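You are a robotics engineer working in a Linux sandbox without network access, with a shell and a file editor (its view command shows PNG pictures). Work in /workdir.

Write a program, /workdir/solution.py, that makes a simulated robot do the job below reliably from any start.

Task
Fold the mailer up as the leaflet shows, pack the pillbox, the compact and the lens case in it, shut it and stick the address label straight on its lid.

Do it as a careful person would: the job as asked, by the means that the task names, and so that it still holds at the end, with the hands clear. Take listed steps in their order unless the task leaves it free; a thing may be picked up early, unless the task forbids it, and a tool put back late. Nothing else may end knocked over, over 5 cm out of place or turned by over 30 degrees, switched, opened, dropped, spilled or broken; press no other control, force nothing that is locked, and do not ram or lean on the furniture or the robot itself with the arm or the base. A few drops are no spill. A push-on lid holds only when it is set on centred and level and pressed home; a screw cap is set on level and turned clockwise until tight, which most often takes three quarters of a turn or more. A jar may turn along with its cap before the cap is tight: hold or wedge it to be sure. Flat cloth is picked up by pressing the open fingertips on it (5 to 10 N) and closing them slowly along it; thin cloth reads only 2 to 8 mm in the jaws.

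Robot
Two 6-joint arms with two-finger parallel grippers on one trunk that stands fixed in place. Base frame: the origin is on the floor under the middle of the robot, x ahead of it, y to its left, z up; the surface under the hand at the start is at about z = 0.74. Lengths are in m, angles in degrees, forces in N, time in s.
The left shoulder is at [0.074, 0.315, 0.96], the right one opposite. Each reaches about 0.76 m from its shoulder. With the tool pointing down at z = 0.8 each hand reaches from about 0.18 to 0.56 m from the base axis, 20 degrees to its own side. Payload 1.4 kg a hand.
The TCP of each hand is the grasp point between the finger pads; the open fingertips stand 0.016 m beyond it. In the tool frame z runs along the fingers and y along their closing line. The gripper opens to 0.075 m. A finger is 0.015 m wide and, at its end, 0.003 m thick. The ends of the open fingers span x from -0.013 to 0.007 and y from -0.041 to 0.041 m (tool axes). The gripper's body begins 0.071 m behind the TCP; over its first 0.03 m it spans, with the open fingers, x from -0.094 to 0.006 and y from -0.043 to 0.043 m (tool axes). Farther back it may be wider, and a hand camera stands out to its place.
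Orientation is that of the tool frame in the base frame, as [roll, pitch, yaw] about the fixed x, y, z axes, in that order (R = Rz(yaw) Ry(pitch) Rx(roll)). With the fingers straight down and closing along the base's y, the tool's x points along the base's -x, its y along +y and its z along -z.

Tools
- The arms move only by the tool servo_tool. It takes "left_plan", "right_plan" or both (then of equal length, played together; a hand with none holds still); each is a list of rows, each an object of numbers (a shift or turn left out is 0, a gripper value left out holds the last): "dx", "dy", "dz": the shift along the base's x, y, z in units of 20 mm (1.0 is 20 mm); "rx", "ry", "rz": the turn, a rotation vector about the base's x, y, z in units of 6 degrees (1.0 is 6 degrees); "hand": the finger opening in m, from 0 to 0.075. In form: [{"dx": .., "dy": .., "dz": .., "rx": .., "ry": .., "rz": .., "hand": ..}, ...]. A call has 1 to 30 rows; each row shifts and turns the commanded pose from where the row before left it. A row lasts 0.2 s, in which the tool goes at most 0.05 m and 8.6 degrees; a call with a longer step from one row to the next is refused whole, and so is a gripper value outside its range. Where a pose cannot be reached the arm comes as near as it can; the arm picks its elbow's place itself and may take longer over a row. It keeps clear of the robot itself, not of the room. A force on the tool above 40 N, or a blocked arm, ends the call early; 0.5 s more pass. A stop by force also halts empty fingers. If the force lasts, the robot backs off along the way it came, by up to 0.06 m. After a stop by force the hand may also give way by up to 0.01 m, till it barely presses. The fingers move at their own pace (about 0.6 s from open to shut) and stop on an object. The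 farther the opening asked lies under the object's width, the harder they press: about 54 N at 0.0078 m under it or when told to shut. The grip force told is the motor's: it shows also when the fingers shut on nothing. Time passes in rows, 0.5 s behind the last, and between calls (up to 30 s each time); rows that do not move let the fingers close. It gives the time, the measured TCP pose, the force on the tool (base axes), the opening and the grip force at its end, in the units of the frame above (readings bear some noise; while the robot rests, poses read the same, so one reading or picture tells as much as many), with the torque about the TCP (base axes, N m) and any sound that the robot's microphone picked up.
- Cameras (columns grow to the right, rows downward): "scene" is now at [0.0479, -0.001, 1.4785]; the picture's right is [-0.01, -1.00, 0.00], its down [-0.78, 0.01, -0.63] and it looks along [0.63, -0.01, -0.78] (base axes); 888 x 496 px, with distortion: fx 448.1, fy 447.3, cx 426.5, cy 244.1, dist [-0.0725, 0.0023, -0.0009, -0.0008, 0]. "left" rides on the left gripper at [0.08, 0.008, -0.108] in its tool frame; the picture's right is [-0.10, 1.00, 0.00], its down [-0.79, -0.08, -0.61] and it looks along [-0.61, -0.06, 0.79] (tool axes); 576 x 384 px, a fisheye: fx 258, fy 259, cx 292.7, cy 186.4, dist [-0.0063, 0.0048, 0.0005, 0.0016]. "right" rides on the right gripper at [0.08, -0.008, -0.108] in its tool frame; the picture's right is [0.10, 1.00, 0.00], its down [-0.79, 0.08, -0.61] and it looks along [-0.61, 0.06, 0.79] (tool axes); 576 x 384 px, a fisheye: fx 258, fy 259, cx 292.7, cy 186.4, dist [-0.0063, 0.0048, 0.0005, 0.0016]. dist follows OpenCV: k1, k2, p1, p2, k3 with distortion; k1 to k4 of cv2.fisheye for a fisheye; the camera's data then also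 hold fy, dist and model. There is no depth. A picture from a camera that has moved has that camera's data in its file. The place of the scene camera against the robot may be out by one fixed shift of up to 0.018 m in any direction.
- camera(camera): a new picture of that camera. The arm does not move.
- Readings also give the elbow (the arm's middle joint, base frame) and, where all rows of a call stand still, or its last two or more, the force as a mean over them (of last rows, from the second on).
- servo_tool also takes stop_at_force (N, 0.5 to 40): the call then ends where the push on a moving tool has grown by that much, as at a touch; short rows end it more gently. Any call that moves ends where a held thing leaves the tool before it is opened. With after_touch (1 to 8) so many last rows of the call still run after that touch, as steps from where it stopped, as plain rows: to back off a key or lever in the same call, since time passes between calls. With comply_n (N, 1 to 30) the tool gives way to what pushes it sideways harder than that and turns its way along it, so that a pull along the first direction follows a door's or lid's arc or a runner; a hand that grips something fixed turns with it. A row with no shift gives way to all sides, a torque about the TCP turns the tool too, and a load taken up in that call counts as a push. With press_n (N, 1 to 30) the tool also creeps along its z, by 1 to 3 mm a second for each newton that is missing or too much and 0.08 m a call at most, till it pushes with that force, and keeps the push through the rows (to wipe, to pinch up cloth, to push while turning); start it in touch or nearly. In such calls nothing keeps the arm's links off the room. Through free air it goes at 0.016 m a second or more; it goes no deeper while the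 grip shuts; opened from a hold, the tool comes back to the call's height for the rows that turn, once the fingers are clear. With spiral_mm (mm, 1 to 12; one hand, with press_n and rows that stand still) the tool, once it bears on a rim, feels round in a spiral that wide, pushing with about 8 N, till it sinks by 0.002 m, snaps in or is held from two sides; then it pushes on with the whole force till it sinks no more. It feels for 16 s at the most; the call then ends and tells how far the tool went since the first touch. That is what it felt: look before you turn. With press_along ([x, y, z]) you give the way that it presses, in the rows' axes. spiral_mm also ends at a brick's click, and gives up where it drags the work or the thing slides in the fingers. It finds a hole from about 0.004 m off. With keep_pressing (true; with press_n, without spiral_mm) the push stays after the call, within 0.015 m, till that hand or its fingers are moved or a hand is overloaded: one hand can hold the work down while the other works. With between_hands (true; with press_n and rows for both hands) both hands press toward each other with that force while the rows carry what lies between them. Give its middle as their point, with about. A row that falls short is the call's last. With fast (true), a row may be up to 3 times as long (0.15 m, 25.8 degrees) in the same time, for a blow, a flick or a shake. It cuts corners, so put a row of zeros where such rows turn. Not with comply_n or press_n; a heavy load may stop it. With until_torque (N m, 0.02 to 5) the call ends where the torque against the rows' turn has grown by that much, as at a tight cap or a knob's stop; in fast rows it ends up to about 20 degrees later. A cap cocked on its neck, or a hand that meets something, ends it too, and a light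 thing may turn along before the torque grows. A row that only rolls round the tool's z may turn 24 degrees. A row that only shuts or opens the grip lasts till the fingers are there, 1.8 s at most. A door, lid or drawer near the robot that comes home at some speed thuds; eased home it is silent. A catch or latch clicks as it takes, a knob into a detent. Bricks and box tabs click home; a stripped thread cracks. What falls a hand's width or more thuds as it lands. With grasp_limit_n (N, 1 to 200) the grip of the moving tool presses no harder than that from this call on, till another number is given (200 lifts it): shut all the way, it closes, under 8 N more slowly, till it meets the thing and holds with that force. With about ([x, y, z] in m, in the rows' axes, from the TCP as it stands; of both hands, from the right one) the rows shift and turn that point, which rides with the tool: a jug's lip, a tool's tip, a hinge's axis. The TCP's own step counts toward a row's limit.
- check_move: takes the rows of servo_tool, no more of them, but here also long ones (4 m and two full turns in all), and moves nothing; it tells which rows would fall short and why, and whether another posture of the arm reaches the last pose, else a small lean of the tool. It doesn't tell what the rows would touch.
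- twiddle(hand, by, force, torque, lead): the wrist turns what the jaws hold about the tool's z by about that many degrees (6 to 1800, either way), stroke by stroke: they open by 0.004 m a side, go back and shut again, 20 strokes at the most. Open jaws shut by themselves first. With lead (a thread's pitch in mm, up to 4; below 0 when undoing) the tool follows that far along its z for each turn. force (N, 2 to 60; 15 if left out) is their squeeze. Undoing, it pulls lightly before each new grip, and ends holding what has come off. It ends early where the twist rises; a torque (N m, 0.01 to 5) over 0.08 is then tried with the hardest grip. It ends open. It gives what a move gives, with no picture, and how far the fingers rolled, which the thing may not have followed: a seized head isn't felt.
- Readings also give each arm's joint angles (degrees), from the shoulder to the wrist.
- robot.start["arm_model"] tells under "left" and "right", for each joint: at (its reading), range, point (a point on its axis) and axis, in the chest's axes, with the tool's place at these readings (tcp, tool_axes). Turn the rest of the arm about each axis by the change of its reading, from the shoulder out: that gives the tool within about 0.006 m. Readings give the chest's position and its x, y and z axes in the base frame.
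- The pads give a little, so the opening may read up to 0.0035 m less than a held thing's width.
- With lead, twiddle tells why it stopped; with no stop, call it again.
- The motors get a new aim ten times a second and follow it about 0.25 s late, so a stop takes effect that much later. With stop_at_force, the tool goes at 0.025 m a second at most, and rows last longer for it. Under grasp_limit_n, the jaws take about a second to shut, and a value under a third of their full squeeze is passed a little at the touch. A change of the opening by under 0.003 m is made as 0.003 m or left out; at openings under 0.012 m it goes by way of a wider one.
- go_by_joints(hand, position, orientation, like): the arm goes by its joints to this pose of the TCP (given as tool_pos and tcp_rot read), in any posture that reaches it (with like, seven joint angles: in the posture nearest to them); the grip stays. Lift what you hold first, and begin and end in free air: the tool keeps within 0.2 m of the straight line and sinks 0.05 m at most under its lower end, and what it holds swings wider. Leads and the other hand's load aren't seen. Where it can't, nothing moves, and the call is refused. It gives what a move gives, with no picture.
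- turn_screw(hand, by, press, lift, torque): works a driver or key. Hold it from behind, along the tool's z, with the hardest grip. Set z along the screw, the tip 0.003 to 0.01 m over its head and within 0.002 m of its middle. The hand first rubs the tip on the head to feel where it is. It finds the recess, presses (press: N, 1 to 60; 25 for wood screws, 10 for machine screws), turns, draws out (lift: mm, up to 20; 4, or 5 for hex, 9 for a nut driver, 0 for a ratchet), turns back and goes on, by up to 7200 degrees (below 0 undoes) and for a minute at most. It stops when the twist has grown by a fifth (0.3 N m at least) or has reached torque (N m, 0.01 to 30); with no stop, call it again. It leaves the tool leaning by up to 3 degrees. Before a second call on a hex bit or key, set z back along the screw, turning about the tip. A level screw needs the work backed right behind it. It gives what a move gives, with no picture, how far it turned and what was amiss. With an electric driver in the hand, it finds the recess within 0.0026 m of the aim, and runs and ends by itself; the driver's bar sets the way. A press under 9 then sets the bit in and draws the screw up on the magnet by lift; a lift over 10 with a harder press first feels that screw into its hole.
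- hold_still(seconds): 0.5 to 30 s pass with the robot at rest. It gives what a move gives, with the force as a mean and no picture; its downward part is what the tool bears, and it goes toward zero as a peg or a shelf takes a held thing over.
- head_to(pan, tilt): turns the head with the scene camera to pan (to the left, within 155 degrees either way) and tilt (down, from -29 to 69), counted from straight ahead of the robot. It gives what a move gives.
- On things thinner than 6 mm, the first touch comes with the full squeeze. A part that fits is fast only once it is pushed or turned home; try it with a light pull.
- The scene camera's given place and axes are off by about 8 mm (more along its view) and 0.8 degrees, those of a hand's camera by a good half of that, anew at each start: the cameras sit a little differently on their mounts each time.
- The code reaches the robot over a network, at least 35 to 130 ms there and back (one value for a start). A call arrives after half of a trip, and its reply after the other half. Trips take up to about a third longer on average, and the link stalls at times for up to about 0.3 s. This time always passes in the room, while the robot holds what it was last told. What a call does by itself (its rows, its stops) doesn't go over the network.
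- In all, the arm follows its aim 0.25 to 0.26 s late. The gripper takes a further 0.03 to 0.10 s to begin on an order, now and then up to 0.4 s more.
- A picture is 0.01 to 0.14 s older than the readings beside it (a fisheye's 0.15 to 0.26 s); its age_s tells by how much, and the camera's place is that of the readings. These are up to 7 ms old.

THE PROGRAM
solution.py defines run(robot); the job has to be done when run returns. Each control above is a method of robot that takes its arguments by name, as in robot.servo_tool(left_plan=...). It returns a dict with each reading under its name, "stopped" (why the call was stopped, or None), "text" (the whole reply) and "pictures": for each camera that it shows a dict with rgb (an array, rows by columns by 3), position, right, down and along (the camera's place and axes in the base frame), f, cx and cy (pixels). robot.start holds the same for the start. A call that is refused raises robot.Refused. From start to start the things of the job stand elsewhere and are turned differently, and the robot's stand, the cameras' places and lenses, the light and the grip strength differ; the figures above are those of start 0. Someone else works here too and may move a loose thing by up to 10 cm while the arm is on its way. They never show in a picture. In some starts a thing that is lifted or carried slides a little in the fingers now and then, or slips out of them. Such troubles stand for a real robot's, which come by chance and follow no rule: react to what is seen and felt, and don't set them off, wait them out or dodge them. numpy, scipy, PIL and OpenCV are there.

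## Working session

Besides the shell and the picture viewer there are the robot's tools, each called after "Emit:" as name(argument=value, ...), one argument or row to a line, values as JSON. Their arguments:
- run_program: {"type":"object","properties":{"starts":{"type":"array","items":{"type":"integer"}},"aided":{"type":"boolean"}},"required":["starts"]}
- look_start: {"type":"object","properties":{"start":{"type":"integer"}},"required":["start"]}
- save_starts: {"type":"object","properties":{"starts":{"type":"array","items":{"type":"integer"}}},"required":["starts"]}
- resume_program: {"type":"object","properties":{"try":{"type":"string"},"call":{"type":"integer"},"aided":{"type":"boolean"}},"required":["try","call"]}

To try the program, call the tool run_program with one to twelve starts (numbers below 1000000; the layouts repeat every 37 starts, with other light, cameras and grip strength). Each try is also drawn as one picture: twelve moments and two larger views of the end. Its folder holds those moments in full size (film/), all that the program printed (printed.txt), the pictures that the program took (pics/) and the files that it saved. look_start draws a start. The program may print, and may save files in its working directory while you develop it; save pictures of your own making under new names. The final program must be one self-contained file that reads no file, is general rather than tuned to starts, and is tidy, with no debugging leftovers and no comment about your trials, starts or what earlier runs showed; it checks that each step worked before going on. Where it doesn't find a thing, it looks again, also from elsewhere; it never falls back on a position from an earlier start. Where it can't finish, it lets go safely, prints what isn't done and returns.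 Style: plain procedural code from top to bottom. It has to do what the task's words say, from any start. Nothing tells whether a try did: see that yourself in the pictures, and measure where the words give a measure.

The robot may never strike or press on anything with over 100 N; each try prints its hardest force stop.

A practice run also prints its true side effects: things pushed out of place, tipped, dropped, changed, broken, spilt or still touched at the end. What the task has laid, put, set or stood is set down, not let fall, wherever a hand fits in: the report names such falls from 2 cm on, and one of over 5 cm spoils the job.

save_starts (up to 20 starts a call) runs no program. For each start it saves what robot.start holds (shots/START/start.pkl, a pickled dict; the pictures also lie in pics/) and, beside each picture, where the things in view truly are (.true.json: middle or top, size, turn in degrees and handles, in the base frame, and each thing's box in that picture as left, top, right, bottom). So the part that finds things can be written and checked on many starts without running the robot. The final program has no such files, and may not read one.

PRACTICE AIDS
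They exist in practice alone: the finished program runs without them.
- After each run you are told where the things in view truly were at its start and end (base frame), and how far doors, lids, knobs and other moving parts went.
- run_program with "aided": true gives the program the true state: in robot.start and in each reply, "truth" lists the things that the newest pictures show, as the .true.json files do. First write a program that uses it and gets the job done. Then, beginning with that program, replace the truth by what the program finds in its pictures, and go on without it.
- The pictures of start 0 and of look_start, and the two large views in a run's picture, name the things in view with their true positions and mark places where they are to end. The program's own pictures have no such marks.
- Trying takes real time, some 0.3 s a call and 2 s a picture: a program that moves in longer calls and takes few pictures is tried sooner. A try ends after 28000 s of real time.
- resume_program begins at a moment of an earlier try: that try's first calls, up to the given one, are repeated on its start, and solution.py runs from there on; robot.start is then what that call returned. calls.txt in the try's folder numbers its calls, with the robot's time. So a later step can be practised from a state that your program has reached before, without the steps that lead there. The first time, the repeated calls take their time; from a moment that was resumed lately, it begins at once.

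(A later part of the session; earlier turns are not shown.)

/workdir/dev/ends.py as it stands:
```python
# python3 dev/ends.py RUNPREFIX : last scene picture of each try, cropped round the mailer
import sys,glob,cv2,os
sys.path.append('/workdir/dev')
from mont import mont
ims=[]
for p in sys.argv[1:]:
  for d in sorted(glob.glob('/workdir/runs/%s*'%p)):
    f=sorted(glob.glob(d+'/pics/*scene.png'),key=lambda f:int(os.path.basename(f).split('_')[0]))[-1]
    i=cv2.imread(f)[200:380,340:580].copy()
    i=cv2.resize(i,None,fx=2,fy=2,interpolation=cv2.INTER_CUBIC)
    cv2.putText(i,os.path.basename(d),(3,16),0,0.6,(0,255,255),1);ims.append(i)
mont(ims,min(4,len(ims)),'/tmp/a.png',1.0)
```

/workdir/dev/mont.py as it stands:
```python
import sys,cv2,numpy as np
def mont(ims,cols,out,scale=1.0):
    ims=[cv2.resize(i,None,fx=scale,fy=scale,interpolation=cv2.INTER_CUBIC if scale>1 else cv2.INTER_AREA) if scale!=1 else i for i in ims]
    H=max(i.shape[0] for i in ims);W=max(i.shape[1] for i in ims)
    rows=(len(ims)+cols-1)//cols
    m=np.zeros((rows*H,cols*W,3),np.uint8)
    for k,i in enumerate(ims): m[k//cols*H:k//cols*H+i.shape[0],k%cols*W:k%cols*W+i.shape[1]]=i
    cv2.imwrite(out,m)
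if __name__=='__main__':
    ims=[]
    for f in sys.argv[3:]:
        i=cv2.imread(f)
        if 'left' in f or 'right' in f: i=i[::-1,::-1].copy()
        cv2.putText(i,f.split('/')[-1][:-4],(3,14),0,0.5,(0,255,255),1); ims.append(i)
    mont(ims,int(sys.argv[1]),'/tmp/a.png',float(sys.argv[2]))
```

Emit:
run_program(
  starts=[1134,1135,1136,1137,1138,1139,1140,1141,1142,1143,1144,1145],
  aided=false,
)

```text
start 1134: the program ran to its end; ended at 1229 s after 660 calls; force stops 0; side effects: none; picture: runs/106_start1134/film.png
truly, at the start (base frame, m): mailer middle [0.338, -0.034, 0.741], turned -71.0 degrees; pillbox middle [0.453, 0.224, 0.759], turned 118.0 degrees; mailer inside top [0.342, -0.033, 0.743], turned -71.0 degrees; compact middle [0.524, 0.261, 0.758], turned 118.0 degrees; lens case middle [0.594, 0.299, 0.758], turned 118.0 degrees; address label middle [0.337, -0.492, 0.815], turned -73.0 degrees; mailer front wall middle [0.255, -0.064, 0.741], turned to 0.0 degrees (shut 90.0, open 0.0); mailer right outer wall middle [0.378, -0.148, 0.741], turned to -0.0 degrees (shut 90.0, open 0.0); mailer right front ear middle [0.293, -0.167, 0.741], turned to -0.0 degrees (shut 90.0, open 0.0); mailer right wall top middle [0.39, -0.18, 0.741], turned to 0.0 degrees (shut 90.0, open 0.0); mailer back wall middle [0.421, -0.005, 0.741], turned to -0.0 degrees (shut 90.0, open 0.0); mailer right back ear middle [0.456, -0.109, 0.741], turned to 0.0 degrees (shut 90.0, open 0.0); mailer right inner wall middle [0.401, -0.213, 0.741], turned to 0.0 degrees (shut 90.0, open 0.0); mailer left front ear middle [0.22, 0.04, 0.741], turned to -0.0 degrees (shut 90.0, open 0.0); mailer left outer wall middle [0.298, 0.079, 0.741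], turned to -0.0 degrees (shut 90.0, open 0.0); mailer left back ear middle [0.383, 0.098, 0.741], turned to 0.0 degrees (shut 90.0, open 0.0)
truly, at the end (base frame, m): mailer middle [0.427, -0.067, 0.741], turned -88.0 degrees; lens case middle [0.414, -0.099, 0.751], turned 92.0 degrees; address label middle [0.426, -0.08, 0.805], turned -88.0 degrees; label feeder middle [0.373, -0.481, 0.777], turned -73.0 degrees; mailer right wall top middle [0.43, -0.152, 0.805], turned to 86.5 degrees (shut 90.0, open 0.0); mailer right outer wall middle [0.43, -0.156, 0.773], turned to 89.6 degrees (shut 90.0, open 0.0); mailer right inner wall middle [0.43, -0.149, 0.774], turned to 92.8 degrees (shut 90.0, open 0.0); mailer right lid wing middle [0.43, -0.142, 0.78], turned to 94.6 degrees (shut 90.0, open 0.0); lost property board middle [0.528, 0.264, 0.745], turned 118.0 degrees; mailer lid middle [0.428, -0.067, 0.803], turned to 90.7 degrees (shut 90.0, open 0.0); mailer front wall middle [0.37, -0.069, 0.773], turned to 89.4 degrees (shut 90.0, open 0.0); mailer tuck flap middle [0.373, -0.069, 0.773], turned to 88.9 degrees (shut 90.0, open 0.0)
truly, parts that move: mailer front wall turns from 90 (shut) to 0 (open) degrees: 0 at the start, -40.4 to 160.6 on the way, 89.4 at the end; mailer right outer wall turns from 90 (shut) to 0 (open) degrees: -0 at the start, -2.6 to 90.4 on the way, 89.6 at the end; mailer right front ear turns from 90 (shut) to 0 (open) degrees: -0 at the start, -76.6 to 171.6 on the way, 89.5 at the end; mailer right wall top turns from 90 (shut) to 0 (open) degrees: 0 at the start, -0.1 to 88.9 on the way, 86.5 at the end; mailer back wall turns from 90 (shut) to 0 (open) degrees: -0 at the start, -0.2 to 137.7 on the way, 90.9 at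 the end; mailer right back ear turns from 90 (shut) to 0 (open) degrees: 0 at the start, -0.2 to 159.2 on the way, 89.5 at the end; mailer right inner wall turns from 90 (shut) to 0 (open) degrees: 0 at the start, -0.1 to 132.1 on the way, 92.8 at the end; mailer left front ear turns from 90 (shut) to 0 (open) degrees: -0 at the start, -76.6 to 166 on the way, 89.5 at the end
The mailer is packed, shut and labelled.

start 1135: the program ran to its end; ended at 1249 s after 682 calls; force stops 0; side effects: none; picture: runs/106_start1135/film.png
truly, at the start (base frame, m): mailer middle [0.398, -0.077, 0.741], turned -75.0 degrees; pillbox middle [0.363, 0.257, 0.759], turned 101.0 degrees; mailer inside top [0.401, -0.076, 0.743], turned -75.0 degrees; compact middle [0.442, 0.272, 0.758], turned 101.0 degrees; lens case middle [0.52, 0.287, 0.758], turned 101.0 degrees; address label middle [0.413, -0.452, 0.815], turned -81.0 degrees; mailer front wall middle [0.313, -0.1, 0.741], turned to 0.0 degrees (shut 90.0, open 0.0); mailer left front ear middle [0.286, 0.007, 0.741], turned to -0.0 degrees (shut 90.0, open 0.0); mailer right front ear middle [0.342, -0.206, 0.741], turned to -0.0 degrees (shut 90.0, open 0.0); mailer left outer wall middle [0.367, 0.039, 0.741], turned to -0.0 degrees (shut 90.0, open 0.0); mailer right outer wall middle [0.428, -0.193, 0.741], turned to -0.0 degrees (shut 90.0, open 0.0); mailer left wall top middle [0.358, 0.072, 0.741], turned to 0.0 degrees (shut 90.0, open 0.0); mailer back wall middle [0.483, -0.055, 0.741], turned to -0.0 degrees (shut 90.0, open 0.0); mailer right wall top middle [0.437, -0.227, 0.741], turned to 0.0 degrees (shut 90.0, open 0.0); mailer left back ear middle [0.453, 0.051, 0.741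], turned to 0.0 degrees (shut 90.0, open 0.0); mailer left inner wall middle [0.349, 0.105, 0.741], turned to 0.0 degrees (shut 90.0, open 0.0)
truly, at the end (base frame, m): lens case middle [0.408, -0.101, 0.751], turned 87.0 degrees; address label middle [0.425, -0.086, 0.804], turned -95.0 degrees; label feeder middle [0.45, -0.447, 0.777], turned -82.0 degrees; lost property board middle [0.446, 0.273, 0.745], turned 101.0 degrees; mailer right wall top middle [0.421, -0.15, 0.805], turned to 86.0 degrees (shut 90.0, open 0.0); mailer right outer wall middle [0.42, -0.153, 0.773], turned to 89.6 degrees (shut 90.0, open 0.0); mailer right inner wall middle [0.421, -0.146, 0.774], turned to 93.3 degrees (shut 90.0, open 0.0); mailer lid middle [0.427, -0.065, 0.803], turned to 90.9 degrees (shut 90.0, open 0.0); mailer front wall middle [0.37, -0.061, 0.773], turned to 89.4 degrees (shut 90.0, open 0.0)
truly, parts that move: mailer front wall turns from 90 (shut) to 0 (open) degrees: 0 at the start, -41 to 160.7 on the way, 89.4 at the end; mailer left front ear turns from 90 (shut) to 0 (open) degrees: -0 at the start, -77.1 to 165.8 on the way, 89.5 at the end; mailer right front ear turns from 90 (shut) to 0 (open) degrees: -0 at the start, -77.1 to 165.5 on the way, 89.5 at the end; mailer left outer wall turns from 90 (shut) to 0 (open) degrees: -0 at the start, -2.3 to 90.5 on the way, 89.6 at the end; mailer right outer wall turns from 90 (shut) to 0 (open) degrees: -0 at the start, -2.3 to 90.4 on the way, 89.6 at the end; mailer left wall top turns from 90 (shut) to 0 (open) degrees: 0 at the start, -0.1 to 88.5 on the way, 87.3 at the end; mailer back wall turns from 90 (shut) to 0 (open) degrees: -0 at the start, -0.2 to 137.3 on the way, 90.9 at the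 end; mailer right wall top turns from 90 (shut) to 0 (open) degrees: 0 at the start, -0.1 to 88.5 on the way, 86 at the end
The mailer is packed, shut and labelled.

start 1136: the program ran to its end; ended at 1274 s after 686 calls; force stops 0; side effects: none; picture: runs/106_start1136/film.png
truly, at the start (base frame, m): mailer middle [0.43, 0.071, 0.741], turned -126.0 degrees; pillbox middle [0.371, 0.472, 0.759], turned 72.0 degrees; mailer inside top [0.433, 0.068, 0.743], turned -126.0 degrees; compact middle [0.447, 0.447, 0.758], turned 72.0 degrees; lens case middle [0.524, 0.423, 0.758], turned 72.0 degrees; address label middle [0.488, -0.301, 0.815], turned -100.0 degrees; mailer left front ear middle [0.424, 0.21, 0.741], turned to -0.0 degrees (shut 90.0, open 0.0); lost property board middle [0.452, 0.446, 0.745], turned 72.0 degrees; label feeder middle [0.525, -0.307, 0.777], turned -100.0 degrees; mailer front wall middle [0.359, 0.122, 0.741], turned to 0.0 degrees (shut 90.0, open 0.0); mailer left wall top middle [0.52, 0.196, 0.741], turned to 0.0 degrees (shut 90.0, open 0.0); mailer left outer wall middle [0.5, 0.168, 0.741], turned to -0.0 degrees (shut 90.0, open 0.0); mailer left inner wall middle [0.54, 0.224, 0.741], turned to 0.0 degrees (shut 90.0, open 0.0); mailer right inner wall middle [0.319, -0.083, 0.741], turned to 0.0 degrees (shut 90.0, open 0.0); mailer right front ear middle [0.295, 0.032, 0.741], turned to -0.0 degrees (shut 90.0, open 0.0); mailer right wall top middle [0.339, -0.055, 0.741], turned to 0.0 degrees (shut 90.0, open 0.0)
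truly, at the end (base frame, m): lens case middle [0.426, 0.021, 0.751], turned -89.0 degrees; address label middle [0.445, 0.036, 0.805], turned -91.0 degrees; lost property board middle [0.452, 0.446, 0.745], turned 72.0 degrees; label feeder middle [0.525, -0.307, 0.777], turned -100.0 degrees; mailer left wall top middle [0.438, 0.137, 0.805], turned to 87.2 degrees (shut 90.0, open 0.0); mailer left outer wall middle [0.438, 0.14, 0.773], turned to 89.6 degrees (shut 90.0, open 0.0); mailer left inner wall middle [0.438, 0.133, 0.774], turned to 92.2 degrees (shut 90.0, open 0.0); mailer lid middle [0.44, 0.052, 0.803], turned to 90.5 degrees (shut 90.0, open 0.0); mailer tuck flap middle [0.386, 0.051, 0.774], turned to 89.1 degrees (shut 90.0, open 0.0); mailer front wall middle [0.383, 0.051, 0.773], turned to 89.4 degrees (shut 90.0, open 0.0)
truly, parts that move: mailer left front ear turns from 90 (shut) to 0 (open) degrees: -0 at the start, -75.3 to 168.5 on the way, 89.5 at the end; mailer front wall turns from 90 (shut) to 0 (open) degrees: 0 at the start, -40.4 to 160.2 on the way, 89.4 at the end; mailer left wall top turns from 90 (shut) to 0 (open) degrees: 0 at the start, -0.3 to 88.3 on the way, 87.2 at the end; mailer left outer wall turns from 90 (shut) to 0 (open) degrees: -0 at the start, -2.1 to 90.5 on the way, 89.6 at the end; mailer left inner wall turns from 90 (shut) to 0 (open) degrees: 0 at the start, -0.2 to 132.8 on the way, 92.2 at the end; mailer right inner wall turns from 90 (shut) to 0 (open) degrees: 0 at the start, -0.1 to 129.5 on the way, 93.5 at the end; mailer right front ear turns from 90 (shut) to 0 (open) degrees: -0 at the start, -75.3 to 169.9 on the way, 89.5 at the end; mailer right wall top turns from 90 (shut) to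 0 (open) degrees: 0 at the start, -0.3 to 88.3 on the way, 85.9 at the end
The mailer is packed, shut and labelled.

start 1137: the program ran to its end; ended at 1336 s after 741 calls; force stops 0; side effects: none; picture: runs/106_start1137/film.png
truly, at the start (base frame, m): mailer middle [0.439, 0.109, 0.741], turned -76.0 degrees; pillbox middle [0.543, 0.363, 0.759], turned 81.0 degrees; mailer inside top [0.443, 0.109, 0.743], turned -76.0 degrees; compact middle [0.622, 0.35, 0.758], turned 81.0 degrees; lens case middle [0.701, 0.337, 0.758], turned 81.0 degrees; address label middle [0.558, -0.338, 0.815], turned -119.0 degrees; mailer right front ear middle [0.381, -0.019, 0.741], turned to -0.0 degrees (shut 90.0, open 0.0); mailer front wall middle [0.354, 0.088, 0.741], turned to -0.0 degrees (shut 90.0, open 0.0); mailer right outer wall middle [0.467, -0.008, 0.741], turned to -0.0 degrees (shut 90.0, open 0.0); mailer right wall top middle [0.475, -0.042, 0.741], turned to 0.0 degrees (shut 90.0, open 0.0); mailer right inner wall middle [0.484, -0.075, 0.741], turned to 0.0 degrees (shut 90.0, open 0.0); mailer left front ear middle [0.329, 0.195, 0.741], turned to -0.0 degrees (shut 90.0, open 0.0); mailer right back ear middle [0.549, 0.022, 0.741], turned to 0.0 degrees (shut 90.0, open 0.0); mailer back wall middle [0.525, 0.129, 0.741], turned to -0.0 degrees (shut 90.0, open 0.0); mailer left outer wall middle [0.41, 0.225, 0.741], turned to -0.0 degrees (shut 90.0, open 0.0); mailer left inner wall middle [0.394, 0.292, 0.741], turned to 0.0 degrees (shut 90.0, open 0.0)
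truly, at the end (base frame, m): mailer middle [0.424, 0.03, 0.741], turned -90.0 degrees; pillbox middle [0.459, 0.032, 0.752], turned -92.0 degrees; lens case middle [0.411, 0.002, 0.751], turned -91.0 degrees; address label middle [0.423, 0.008, 0.807], turned -89.0 degrees; label feeder middle [0.591, -0.356, 0.777], turned -119.0 degrees; mailer left wall top middle [0.424, 0.115, 0.805], turned to 87.1 degrees (shut 90.0, open 0.0); mailer right wall top middle [0.424, -0.055, 0.805], turned to 85.8 degrees (shut 90.0, open 0.0); mailer left outer wall middle [0.424, 0.119, 0.773], turned to 89.6 degrees (shut 90.0, open 0.0); mailer left inner wall middle [0.424, 0.111, 0.774], turned to 92.2 degrees (shut 90.0, open 0.0); mailer right outer wall middle [0.424, -0.059, 0.773], turned to 89.6 degrees (shut 90.0, open 0.0); mailer right lid wing middle [0.424, -0.047, 0.782], turned to 91.1 degrees (shut 90.0, open 0.0)
truly, parts that move: mailer right front ear turns from 90 (shut) to 0 (open) degrees: -0 at the start, -76.2 to 166.2 on the way, 89.5 at the end; mailer front wall turns from 90 (shut) to 0 (open) degrees: -0 at the start, -43.7 to 160.4 on the way, 89.4 at the end; mailer right outer wall turns from 90 (shut) to 0 (open) degrees: -0 at the start, -2.6 to 90.5 on the way, 89.6 at the end; mailer right wall top turns from 90 (shut) to 0 (open) degrees: 0 at the start, -0.1 to 88.2 on the way, 85.8 at the end; mailer right inner wall turns from 90 (shut) to 0 (open) degrees: 0 at the start, -0.1 to 134.5 on the way, 93.5 at the end; mailer left front ear turns from 90 (shut) to 0 (open) degrees: -0 at the start, -76.2 to 166 on the way, 89.5 at the end; mailer right back ear turns from 90 (shut) to 0 (open) degrees: 0 at the start, -1.6 to 163.7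 on the way, 89.5 at the end; mailer back wall turns from 90 (shut) to 0 (open) degrees: -0 at the start, -0.2 to 119.2 on the way, 90.9 at the end
The mailer is packed, shut and labelled.

start 1138: the program ran to its end; ended at 1367 s after 734 calls; force stops 0; side effects: none; picture: runs/106_start1138/film.png
truly, at the start (base frame, m): mailer middle [0.361, 0.04, 0.741], turned -131.0 degrees; pillbox middle [0.457, 0.363, 0.759], turned -103.0 degrees; mailer inside top [0.364, 0.038, 0.743], turned -131.0 degrees; compact middle [0.379, 0.381, 0.758], turned -103.0 degrees; lens case middle [0.301, 0.399, 0.758], turned -103.0 degrees; address label middle [0.357, -0.364, 0.815], turned -61.0 degrees; mailer right outer wall middle [0.282, -0.05, 0.741], turned to -0.0 degrees (shut 90.0, open 0.0); mailer right front ear middle [0.223, 0.015, 0.741], turned to -0.0 degrees (shut 90.0, open 0.0); mailer right wall top middle [0.259, -0.076, 0.741], turned to 0.0 degrees (shut 90.0, open 0.0); mailer right inner wall middle [0.237, -0.102, 0.741], turned to 0.0 degrees (shut 90.0, open 0.0); mailer front wall middle [0.295, 0.098, 0.741], turned to 0.0 degrees (shut 90.0, open 0.0); mailer right back ear middle [0.354, -0.099, 0.741], turned to 0.0 degrees (shut 90.0, open 0.0); mailer back wall middle [0.427, -0.018, 0.741], turned to -0.0 degrees (shut 90.0, open 0.0); lost property board middle [0.374, 0.382, 0.745], turned -103.0 degrees; mailer left front ear middle [0.368, 0.18, 0.741], turned to -0.0 degrees (shut 90.0, open 0.0); mailer right lid wing middle [0.427, -0.15, 0.741], turned to 0.0 degrees (shut 90.0, open 0.0)
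truly, at the end (base frame, m): mailer middle [0.429, -0.096, 0.741], turned -92.0 degrees; lens case middle [0.414, -0.12, 0.751], turned 90.0 degrees; address label middle [0.43, -0.114, 0.804], turned -92.0 degrees; label feeder middle [0.39, -0.345, 0.777], turned -61.0 degrees; lost property board middle [0.374, 0.382, 0.745], turned -103.0 degrees; mailer right wall top middle [0.427, -0.181, 0.805], turned to 84.3 degrees (shut 90.0, open 0.0); mailer right outer wall middle [0.427, -0.184, 0.773], turned to 89.6 degrees (shut 90.0, open 0.0); mailer right lid wing middle [0.428, -0.173, 0.779], turned to 90.2 degrees (shut 90.0, open 0.0); mailer right inner wall middle [0.427, -0.177, 0.774], turned to 95.0 degrees (shut 90.0, open 0.0); mailer lid middle [0.43, -0.096, 0.802], turned to 91.4 degrees (shut 90.0, open 0.0); mailer front wall middle [0.372, -0.094, 0.773], turned to 89.4 degrees (shut 90.0, open 0.0)
truly, parts that move: mailer right outer wall turns from 90 (shut) to 0 (open) degrees: -0 at the start, -1.2 to 90.4 on the way, 89.6 at the end; mailer right front ear turns from 90 (shut) to 0 (open) degrees: -0 at the start, -71.6 to 164.3 on the way, 89.5 at the end; mailer right wall top turns from 90 (shut) to 0 (open) degrees: 0 at the start, -0.6 to 86.7 on the way, 84.3 at the end; mailer right inner wall turns from 90 (shut) to 0 (open) degrees: 0 at the start, -0.2 to 129.3 on the way, 95 at the end; mailer front wall turns from 90 (shut) to 0 (open) degrees: 0 at the start, -38.3 to 159.2 on the way, 89.4 at the end; mailer right back ear turns from 90 (shut) to 0 (open) degrees: 0 at the start, -0.1 to 161.2 on the way, 89.5 at the end; mailer back wall turns from 90 (shut) to 0 (open) degrees: -0 at the start, -0.2 to 115.8 on the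 way, 90.9 at the end; mailer left front ear turns from 90 (shut) to 0 (open) degrees: -0 at the start, -71.6 to 171.1 on the way, 89.8 at the end
The mailer is packed, shut and labelled.

start 1139: the program ran to its end; ended at 1331 s after 704 calls; force stops 0; side effects: none; picture: runs/106_start1139/film.png
truly, at the start (base frame, m): mailer middle [0.418, -0.019, 0.741], turned -89.0 degrees; pillbox middle [0.605, 0.322, 0.759], turned -154.0 degrees; mailer inside top [0.422, -0.019, 0.743], turned -89.0 degrees; compact middle [0.57, 0.394, 0.758], turned -154.0 degrees; lens case middle [0.535, 0.467, 0.758], turned -154.0 degrees; address label middle [0.401, -0.332, 0.815], turned -109.0 degrees; label feeder middle [0.437, -0.344, 0.777], turned -109.0 degrees; mailer right inner wall middle [0.421, -0.208, 0.741], turned to 0.0 degrees (shut 90.0, open 0.0); mailer right wall top middle [0.42, -0.174, 0.741], turned to 0.0 degrees (shut 90.0, open 0.0); mailer right front ear middle [0.333, -0.13, 0.741], turned to -0.0 degrees (shut 90.0, open 0.0); mailer right outer wall middle [0.42, -0.139, 0.741], turned to -0.0 degrees (shut 90.0, open 0.0); mailer right back ear middle [0.506, -0.128, 0.741], turned to 0.0 degrees (shut 90.0, open 0.0); lost property board middle [0.568, 0.399, 0.745], turned -154.0 degrees; mailer front wall middle [0.331, -0.02, 0.741], turned to 0.0 degrees (shut 90.0, open 0.0)
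truly, at the end (base frame, m): lens case middle [0.411, 0.008, 0.751], turned 95.0 degrees; address label middle [0.427, 0.024, 0.805], turned -91.0 degrees; label feeder middle [0.437, -0.344, 0.777], turned -108.0 degrees; mailer left wall top middle [0.425, 0.127, 0.805], turned to 86.6 degrees (shut 90.0, open 0.0); mailer left outer wall middle [0.425, 0.13, 0.773], turned to 89.6 degrees (shut 90.0, open 0.0); mailer left inner wall middle [0.425, 0.123, 0.774], turned to 92.8 degrees (shut 90.0, open 0.0); lost property board middle [0.57, 0.4, 0.745], turned -155.0 degrees; mailer left lid wing middle [0.425, 0.116, 0.781], turned to 95.4 degrees (shut 90.0, open 0.0); mailer right wall top middle [0.425, -0.044, 0.805], turned to 86.3 degrees (shut 90.0, open 0.0)
truly, parts that move: mailer right inner wall turns from 90 (shut) to 0 (open) degrees: 0 at the start, -0.1 to 131.2 on the way, 93.1 at the end; mailer right wall top turns from 90 (shut) to 0 (open) degrees: 0 at the start, -0.1 to 88.5 on the way, 86.3 at the end; mailer right front ear turns from 90 (shut) to 0 (open) degrees: -0 at the start, -77 to 168.6 on the way, 89.5 at the end; mailer right outer wall turns from 90 (shut) to 0 (open) degrees: -0 at the start, -2.2 to 90.4 on the way, 89.6 at the end; mailer right back ear turns from 90 (shut) to 0 (open) degrees: 0 at the start, -0.2 to 163 on the way, 89.5 at the end; mailer front wall turns from 90 (shut) to 0 (open) degrees: 0 at the start, -41.4 to 160.7 on the way, 89.4 at the end; mailer left inner wall turns from 90 (shut) to 0 (open) degrees: 0 at the start, -0.1 to 137.2 on the way, 92.8 at the end; mailer left wall top turns from 90 (shut) to 0 (open) degrees: 0 at the start, -0.1 to 87.7 on the way, 86.6 at the end
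The mailer is packed, shut and labelled.

start 1140: the program ran to its end; ended at 1267 s after 705 calls; force stops 0; side effects: none; picture: runs/106_start1140/film.png
truly, at the start (base frame, m): mailer middle [0.437, 0.011, 0.741], turned -103.0 degrees; pillbox middle [0.65, 0.249, 0.759], turned -167.0 degrees; mailer inside top [0.441, 0.01, 0.743], turned -103.0 degrees; compact middle [0.632, 0.327, 0.758], turned -167.0 degrees; lens case middle [0.613, 0.405, 0.758], turned -167.0 degrees; address label middle [0.429, -0.353, 0.815], turned -90.0 degrees; label feeder middle [0.467, -0.353, 0.777], turned -90.0 degrees; mailer left front ear middle [0.377, 0.137, 0.741], turned to -0.0 degrees (shut 90.0, open 0.0); mailer left inner wall middle [0.479, 0.196, 0.741], turned to 0.0 degrees (shut 90.0, open 0.0); mailer left wall top middle [0.471, 0.162, 0.741], turned to 0.0 degrees (shut 90.0, open 0.0); mailer left outer wall middle [0.463, 0.128, 0.741], turned to -0.0 degrees (shut 90.0, open 0.0); mailer front wall middle [0.352, 0.03, 0.741], turned to 0.0 degrees (shut 90.0, open 0.0); mailer left back ear middle [0.546, 0.099, 0.741], turned to 0.0 degrees (shut 90.0, open 0.0); mailer right inner wall middle [0.396, -0.173, 0.741], turned to 0.0 degrees (shut 90.0, open 0.0); mailer right front ear middle [0.328, -0.077, 0.741], turned to -0.0 degrees (shut 90.0, open 0.0); lost property board middle [0.631, 0.332, 0.745], turned -167.0 degrees
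truly, at the end (base frame, m): lens case middle [0.419, -0.033, 0.751], turned 89.0 degrees; address label middle [0.438, -0.013, 0.806], turned -95.0 degrees; label feeder middle [0.467, -0.353, 0.777], turned -90.0 degrees; mailer left wall top middle [0.442, 0.087, 0.805], turned to 87.1 degrees (shut 90.0, open 0.0); mailer right wall top middle [0.431, -0.083, 0.805], turned to 85.4 degrees (shut 90.0, open 0.0); mailer left outer wall middle [0.442, 0.09, 0.773], turned to 89.6 degrees (shut 90.0, open 0.0); mailer right outer wall middle [0.431, -0.086, 0.773], turned to 89.6 degrees (shut 90.0, open 0.0); mailer left inner wall middle [0.442, 0.083, 0.774], turned to 92.2 degrees (shut 90.0, open 0.0); mailer right lid wing middle [0.432, -0.074, 0.781], turned to 91.8 degrees (shut 90.0, open 0.0); mailer right inner wall middle [0.431, -0.079, 0.774], turned to 93.9 degrees (shut 90.0, open 0.0)
truly, parts that move: mailer left front ear turns from 90 (shut) to 0 (open) degrees: -0 at the start, -75.8 to 164.1 on the way, 89.5 at the end; mailer left inner wall turns from 90 (shut) to 0 (open) degrees: 0 at the start, -0.2 to 134.3 on the way, 92.2 at the end; mailer left wall top turns from 90 (shut) to 0 (open) degrees: 0 at the start, -0.2 to 88.3 on the way, 87.1 at the end; mailer left outer wall turns from 90 (shut) to 0 (open) degrees: -0 at the start, -1.9 to 90.5 on the way, 89.6 at the end; mailer front wall turns from 90 (shut) to 0 (open) degrees: 0 at the start, -40.1 to 160.4 on the way, 89.4 at the end; mailer left back ear turns from 90 (shut) to 0 (open) degrees: 0 at the start, -0.1 to 162.8 on the way, 90 at the end; mailer right inner wall turns from 90 (shut) to 0 (open) degrees: 0 at the start, 0 to 134.1 on the way, 93.9 at the end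; mailer right front ear turns from 90 (shut) to 0 (open) degrees: -0 at the start, -75.8 to 168.2 on the way, 89.5 at the end
The mailer is packed, shut and labelled.

start 1141: the program ran to its end; ended at 1262 s after 660 calls; force stops 0; side effects: none; picture: runs/106_start1141/film.png
truly, at the start (base frame, m): mailer middle [0.465, 0.058, 0.741], turned -97.0 degrees; pillbox middle [0.518, 0.384, 0.759], turned -143.0 degrees; mailer inside top [0.469, 0.057, 0.743], turned -97.0 degrees; compact middle [0.469, 0.448, 0.758], turned -143.0 degrees; lens case middle [0.421, 0.512, 0.758], turned -143.0 degrees; address label middle [0.428, -0.319, 0.815], turned -108.0 degrees; label feeder middle [0.464, -0.33, 0.777], turned -108.0 degrees; lost property board middle [0.466, 0.452, 0.745], turned -143.0 degrees; mailer right inner wall middle [0.441, -0.13, 0.741], turned to 0.0 degrees (shut 90.0, open 0.0); mailer right wall top middle [0.445, -0.096, 0.741], turned to 0.0 degrees (shut 90.0, open 0.0); mailer right front ear middle [0.365, -0.041, 0.741], turned to -0.0 degrees (shut 90.0, open 0.0); mailer right outer wall middle [0.45, -0.062, 0.741], turned to -0.0 degrees (shut 90.0, open 0.0)
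truly, at the end (base frame, m): lens case middle [0.406, 0.009, 0.751], turned 89.0 degrees; address label middle [0.422, 0.024, 0.806], turned -91.0 degrees; label feeder middle [0.464, -0.33, 0.777], turned -108.0 degrees; lost property board middle [0.466, 0.452, 0.745], turned -143.0 degrees; mailer left wall top middle [0.422, 0.127, 0.805], turned to 86.4 degrees (shut 90.0, open 0.0); mailer left outer wall middle [0.422, 0.13, 0.773], turned to 89.6 degrees (shut 90.0, open 0.0); mailer left inner wall middle [0.422, 0.123, 0.774], turned to 92.9 degrees (shut 90.0, open 0.0)
truly, parts that move: mailer right inner wall turns from 90 (shut) to 0 (open) degrees: 0 at the start, 0 to 133.3 on the way, 93.2 at the end; mailer right wall top turns from 90 (shut) to 0 (open) degrees: 0 at the start, -0.1 to 88.7 on the way, 86.2 at the end; mailer right front ear turns from 90 (shut) to 0 (open) degrees: -0 at the start, -76.1 to 166.7 on the way, 89.5 at the end; mailer right outer wall turns from 90 (shut) to 0 (open) degrees: -0 at the start, -1.9 to 90.4 on the way, 89.6 at the end; mailer left front ear turns from 90 (shut) to 0 (open) degrees: -0 at the start, -76.1 to 164.1 on the way, 89.5 at the end; mailer left inner wall turns from 90 (shut) to 0 (open) degrees: 0 at the start, -0.1 to 133 on the way, 92.9 at the end; mailer left wall top turns from 90 (shut) to 0 (open) degrees: 0 at the start, -0.1 to 87.5 on the way, 86.4 at the end; mailer left outer wall turns from 90 (shut) to 0 (open) degrees: -0 at the start, -2 to 90.4 on the way, 89.6 at the end
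The mailer is packed, shut and labelled.

start 1142: the program ran to its end; ended at 1346 s after 747 calls; force stops 0; side effects: none; picture: runs/106_start1142/film.png
truly, at the start (base frame, m): mailer middle [0.454, -0.112, 0.741], turned -63.0 degrees; pillbox middle [0.626, 0.339, 0.759], turned -75.0 degrees; mailer inside top [0.458, -0.11, 0.743], turned -63.0 degrees; compact middle [0.549, 0.318, 0.758], turned -75.0 degrees; lens case middle [0.472, 0.298, 0.758], turned -75.0 degrees; address label middle [0.44, -0.454, 0.815], turned -98.0 degrees; label feeder middle [0.477, -0.46, 0.777], turned -98.0 degrees; mailer right front ear middle [0.426, -0.249, 0.741], turned to -0.0 degrees (shut 90.0, open 0.0); lost property board middle [0.544, 0.317, 0.745], turned -75.0 degrees; mailer right inner wall middle [0.539, -0.281, 0.741], turned to 0.0 degrees (shut 90.0, open 0.0); mailer front wall middle [0.376, -0.151, 0.741], turned to 0.0 degrees (shut 90.0, open 0.0); mailer right wall top middle [0.524, -0.25, 0.741], turned to 0.0 degrees (shut 90.0, open 0.0); mailer right outer wall middle [0.508, -0.219, 0.741], turned to -0.0 degrees (shut 90.0, open 0.0)
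truly, at the end (base frame, m): lens case middle [0.403, -0.078, 0.751], turned -87.0 degrees; address label middle [0.416, -0.065, 0.805], turned -91.0 degrees; label feeder middle [0.477, -0.46, 0.777], turned -98.0 degrees; mailer right wall top middle [0.419, -0.131, 0.805], turned to 84.6 degrees (shut 90.0, open 0.0); lost property board middle [0.544, 0.317, 0.745], turned -75.0 degrees; mailer right outer wall middle [0.419, -0.134, 0.773], turned to 89.6 degrees (shut 90.0, open 0.0); mailer right inner wall middle [0.419, -0.127, 0.774], turned to 94.7 degrees (shut 90.0, open 0.0); mailer right lid wing middle [0.42, -0.121, 0.78], turned to 93.8 degrees (shut 90.0, open 0.0)
truly, parts that move: mailer right front ear turns from 90 (shut) to 0 (open) degrees: -0 at the start, -77.6 to 165.3 on the way, 89.5 at the end; mailer right inner wall turns from 90 (shut) to 0 (open) degrees: 0 at the start, 0 to 137 on the way, 94.7 at the end; mailer front wall turns from 90 (shut) to 0 (open) degrees: 0 at the start, -39.2 to 160.9 on the way, 89.4 at the end; mailer right wall top turns from 90 (shut) to 0 (open) degrees: 0 at the start, -0.1 to 87.1 on the way, 84.6 at the end; mailer right outer wall turns from 90 (shut) to 0 (open) degrees: -0 at the start, -0.3 to 90.5 on the way, 89.6 at the end; mailer left wall top turns from 90 (shut) to 0 (open) degrees: 0 at the start, -0.5 to 88.5 on the way, 87.4 at the end; mailer left inner wall turns from 90 (shut) to 0 (open) degrees: 0 at the start, 0 to 136.6 on the way, 92 at the end; mailer left outer wall turns from 90 (shut) to 0 (open) degrees: -0 at the start, -1.3 to 90.5 on the way, 89.6 at the end
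The mailer is packed, shut and labelled.

start 1143: the program ran to its end; ended at 1375 s after 781 calls; force stops 1, the hardest at 40 N; side effects: none; picture: runs/106_start1143/film.png
truly, at the start (base frame, m): mailer middle [0.439, 0.04, 0.741], turned -73.0 degrees; pillbox middle [0.448, 0.436, 0.759], turned 113.0 degrees; mailer inside top [0.443, 0.042, 0.743], turned -73.0 degrees; compact middle [0.521, 0.467, 0.758], turned 113.0 degrees; lens case middle [0.595, 0.498, 0.758], turned 113.0 degrees; address label middle [0.438, -0.31, 0.815], turned -128.0 degrees; label feeder middle [0.468, -0.334, 0.777], turned -128.0 degrees; mailer right front ear middle [0.388, -0.09, 0.741], turned to -0.0 degrees (shut 90.0, open 0.0); mailer right inner wall middle [0.493, -0.141, 0.741], turned to 0.0 degrees (shut 90.0, open 0.0); mailer right wall top middle [0.484, -0.108, 0.741], turned to 0.0 degrees (shut 90.0, open 0.0); lost property board middle [0.526, 0.469, 0.745], turned 113.0 degrees; mailer right outer wall middle [0.474, -0.074, 0.741], turned to -0.0 degrees (shut 90.0, open 0.0); mailer left inner wall middle [0.384, 0.222, 0.741], turned to 0.0 degrees (shut 90.0, open 0.0)
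truly, at the end (base frame, m): mailer middle [0.413, 0.058, 0.741], turned -88.0 degrees; pillbox middle [0.45, 0.053, 0.752], turned -90.0 degrees; lens case middle [0.4, 0.026, 0.751], turned -88.0 degrees; address label middle [0.415, 0.042, 0.805], turned -89.0 degrees; label feeder middle [0.468, -0.334, 0.777], turned -128.0 degrees; mailer left wall top middle [0.41, 0.143, 0.805], turned to 87.3 degrees (shut 90.0, open 0.0); lost property board middle [0.526, 0.469, 0.745], turned 113.0 degrees; mailer left outer wall middle [0.41, 0.146, 0.773], turned to 89.6 degrees (shut 90.0, open 0.0); mailer left lid wing middle [0.411, 0.134, 0.78], turned to 93.5 degrees (shut 90.0, open 0.0); mailer left inner wall middle [0.41, 0.139, 0.774], turned to 92.1 degrees (shut 90.0, open 0.0); mailer lid middle [0.413, 0.058, 0.803], turned to 90.4 degrees (shut 90.0, open 0.0); mailer tuck flap middle [0.359, 0.056, 0.774], turned to 89.2 degrees (shut 90.0, open 0.0); mailer front wall middle [0.356, 0.056, 0.773], turned to 89.4 degrees (shut 90.0, open 0.0)
truly, parts that move: mailer right front ear turns from 90 (shut) to 0 (open) degrees: -0 at the start, -76.3 to 167.3 on the way, 89.5 at the end; mailer right inner wall turns from 90 (shut) to 0 (open) degrees: 0 at the start, -0.2 to 131.5 on the way, 92 at the end; mailer right wall top turns from 90 (shut) to 0 (open) degrees: 0 at the start, -0.1 to 89.9 on the way, 87.4 at the end; mailer right outer wall turns from 90 (shut) to 0 (open) degrees: -0 at the start, -2.2 to 90.6 on the way, 89.6 at the end; mailer left inner wall turns from 90 (shut) to 0 (open) degrees: 0 at the start, -0.1 to 132.1 on the way, 92.1 at the end; mailer left wall top turns from 90 (shut) to 0 (open) degrees: 0 at the start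, -0.1 to 88.3 on the way, 87.3 at the end; mailer left outer wall turns from 90 (shut) to 0 (open) degrees: -0 at the start, -2.1 to 90.5 on the way, 89.6 at the end; mailer left front ear turns from 90 (shut) to 0 (open) degrees: -0 at the start, -76.3 to 167.4 on the way, 89.5 at the end
The mailer is packed, shut and labelled.

start 1144: the program ran to its end; ended at 1333 s after 704 calls; force stops 0; side effects: none; picture: runs/106_start1144/film.png
truly, at the start (base frame, m): mailer middle [0.459, -0.034, 0.741], turned -92.0 degrees; pillbox middle [0.486, 0.388, 0.759], turned 66.0 degrees; mailer inside top [0.463, -0.034, 0.743], turned -92.0 degrees; compact middle [0.559, 0.355, 0.758], turned 66.0 degrees; lens case middle [0.632, 0.322, 0.758], turned 66.0 degrees; address label middle [0.444, -0.398, 0.815], turned -123.0 degrees; mailer right front ear middle [0.368, -0.14, 0.741], turned to -0.0 degrees (shut 90.0, open 0.0); mailer front wall middle [0.371, -0.03, 0.741], turned to 0.0 degrees (shut 90.0, open 0.0); mailer right outer wall middle [0.454, -0.154, 0.741], turned to -0.0 degrees (shut 90.0, open 0.0); mailer right wall top middle [0.453, -0.188, 0.741], turned to 0.0 degrees (shut 90.0, open 0.0); mailer left front ear middle [0.376, 0.08, 0.741], turned to -0.0 degrees (shut 90.0, open 0.0); mailer right inner wall middle [0.451, -0.223, 0.741], turned to 0.0 degrees (shut 90.0, open 0.0); mailer right back ear middle [0.541, -0.147, 0.741], turned to 0.0 degrees (shut 90.0, open 0.0); mailer left outer wall middle [0.463, 0.086, 0.741], turned to -0.0 degrees (shut 90.0, open 0.0); mailer back wall middle [0.547, -0.037, 0.741], turned to -0.0 degrees (shut 90.0, open 0.0); mailer left wall top middle [0.464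, 0.121, 0.741], turned to 0.0 degrees (shut 90.0, open 0.0)
truly, at the end (base frame, m): lens case middle [0.399, -0.027, 0.751], turned -93.0 degrees; address label middle [0.417, -0.013, 0.806], turned -93.0 degrees; label feeder middle [0.476, -0.418, 0.777], turned -123.0 degrees; lost property board middle [0.564, 0.353, 0.745], turned 66.0 degrees; mailer left wall top middle [0.42, 0.09, 0.805], turned to 86.7 degrees (shut 90.0, open 0.0); mailer right wall top middle [0.411, -0.08, 0.805], turned to 85.2 degrees (shut 90.0, open 0.0); mailer left outer wall middle [0.42, 0.093, 0.773], turned to 89.6 degrees (shut 90.0, open 0.0); mailer right outer wall middle [0.411, -0.083, 0.773], turned to 89.6 degrees (shut 90.0, open 0.0); mailer left inner wall middle [0.42, 0.086, 0.774], turned to 92.7 degrees (shut 90.0, open 0.0); mailer right inner wall middle [0.412, -0.076, 0.774], turned to 94.1 degrees (shut 90.0, open 0.0); mailer right lid wing middle [0.412, -0.07, 0.781], turned to 94.6 degrees (shut 90.0, open 0.0)
truly, parts that move: mailer right front ear turns from 90 (shut) to 0 (open) degrees: -0 at the start, -75 to 166.8 on the way, 89.5 at the end; mailer front wall turns from 90 (shut) to 0 (open) degrees: 0 at the start, -40.2 to 160.1 on the way, 89.4 at the end; mailer right outer wall turns from 90 (shut) to 0 (open) degrees: -0 at the start, -2.2 to 90.4 on the way, 89.6 at the end; mailer right wall top turns from 90 (shut) to 0 (open) degrees: 0 at the start, -0.1 to 87.7 on the way, 85.2 at the end; mailer left front ear turns from 90 (shut) to 0 (open) degrees: -0 at the start, -75 to 165.7 on the way, 89.5 at the end; mailer right inner wall turns from 90 (shut) to 0 (open) degrees: 0 at the start, -0.1 to 136.1 on the way, 94.1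 at the end; mailer right back ear turns from 90 (shut) to 0 (open) degrees: 0 at the start, 0 to 158.7 on the way, 89.5 at the end; mailer left outer wall turns from 90 (shut) to 0 (open) degrees: -0 at the start, -2.3 to 90.5 on the way, 89.6 at the end
The mailer is packed, shut and labelled.

start 1145: the program ran to its end; ended at 1312 s after 723 calls; force stops 0; side effects: none; picture: runs/106_start1145/film.png
truly, at the start (base frame, m): mailer middle [0.513, 0.028, 0.741], turned -154.0 degrees; pillbox middle [0.492, 0.338, 0.759], turned -161.0 degrees; mailer inside top [0.515, 0.024, 0.743], turned -154.0 degrees; compact middle [0.466, 0.413, 0.758], turned -161.0 degrees; lens case middle [0.44, 0.489, 0.758], turned -161.0 degrees; address label middle [0.45, -0.366, 0.815], turned -76.0 degrees; label feeder middle [0.487, -0.356, 0.777], turned -76.0 degrees; mailer right front ear middle [0.376, 0.056, 0.741], turned to -0.0 degrees (shut 90.0, open 0.0); mailer front wall middle [0.474, 0.106, 0.741], turned to 0.0 degrees (shut 90.0, open 0.0); lost property board middle [0.465, 0.418, 0.745], turned -161.0 degrees; mailer left front ear middle [0.573, 0.154, 0.741], turned to -0.0 degrees (shut 90.0, open 0.0); mailer right outer wall middle [0.405, -0.026, 0.741], turned to -0.0 degrees (shut 90.0, open 0.0); mailer right wall top middle [0.374, -0.041, 0.741], turned to 0.0 degrees (shut 90.0, open 0.0); mailer right lid wing middle [0.501, -0.174, 0.741], turned to 0.0 degrees (shut 90.0, open 0.0); mailer right inner wall middle [0.343, -0.056, 0.741], turned to 0.0 degrees (shut 90.0, open 0.0); mailer right back ear middle [0.453, -0.099, 0.741], turned to 0.0 degrees (shut 90.0, open 0.0)
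truly, at the end (base frame, m): lens case middle [0.429, -0.026, 0.751], turned 90.0 degrees; address label middle [0.447, -0.017, 0.804], turned -90.0 degrees; label feeder middle [0.487, -0.356, 0.777], turned -76.0 degrees; lost property board middle [0.465, 0.418, 0.745], turned -161.0 degrees; mailer right wall top middle [0.445, -0.082, 0.805], turned to 86.0 degrees (shut 90.0, open 0.0); mailer left wall top middle [0.444, 0.088, 0.805], turned to 86.7 degrees (shut 90.0, open 0.0); mailer right outer wall middle [0.445, -0.086, 0.773], turned to 89.6 degrees (shut 90.0, open 0.0); mailer right inner wall middle [0.445, -0.078, 0.774], turned to 93.4 degrees (shut 90.0, open 0.0); mailer left outer wall middle [0.444, 0.092, 0.773], turned to 89.6 degrees (shut 90.0, open 0.0)
truly, parts that move: mailer right front ear turns from 90 (shut) to 0 (open) degrees: -0 at the start, -75.3 to 163.8 on the way, 89.5 at the end; mailer front wall turns from 90 (shut) to 0 (open) degrees: 0 at the start, -39.1 to 160.2 on the way, 89.4 at the end; mailer left front ear turns from 90 (shut) to 0 (open) degrees: -0 at the start, -75.3 to 164.7 on the way, 89.5 at the end; mailer right outer wall turns from 90 (shut) to 0 (open) degrees: -0 at the start, -1.3 to 90.4 on the way, 89.6 at the end; mailer right wall top turns from 90 (shut) to 0 (open) degrees: 0 at the start, -0.1 to 88.4 on the way, 86 at the end; mailer right lid wing turns from 90 (shut) to 0 (open) degrees: 0 at the start, -0.4 to 167.4 on the way, 93.4 at the end; mailer right inner wall turns from 90 (shut) to 0 (open) degrees: 0 at the start, 0 to 131.9 on the way, 93.4 at the end; mailer right back ear turns from 90 (shut) to 0 (open) degrees: 0 at the start, 0 to 162.3 on the way, 89.5 at the end
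The mailer is packed, shut and labelled.
```

```bash
cd /workdir && cp solution.py /workdir/dev/final_106.py && cp -r src src_106 && ls runs/106_start1134 runs/106_start1134/film; ls runs/106_start1134/pics | grep png | tail -40 | tr '\n' ' '; python3 dev/ends.py 106
```

```text
runs/106_start1134:
calls.txt
film
film.png
pics
printed.txt
solution.py

runs/106_start1134/film:
00_0s.png
01_139s.png
02_268s.png
03_477s.png
04_742s.png
05_835s.png
06_878s.png
07_881s.png
08_994s.png
09_1154s.png
10_1200s.png
11_1229s.png
351_scene.png 390_scene.png 399_scene.png 441_scene.png 443_scene.png 444_scene.png 445_scene.png 449_left.png 457_scene.png 472_scene.png 473_scene.png 475_scene.png 476_scene.png 477_scene.png 480_left.png 488_scene.png 500_scene.png 501_scene.png 503_scene.png 504_scene.png 505_scene.png 509_left.png 517_scene.png 531_scene.png 532_scene.png 544_scene.png 563_scene.png 574_scene.png 592_scene.png 604_scene.png 619_scene.png 643_scene.png 645_scene.png 650_right.png 661_right.png 662_scene.png 683_scene.png 684_scene.png 701_scene.png 702_scene.png 
```

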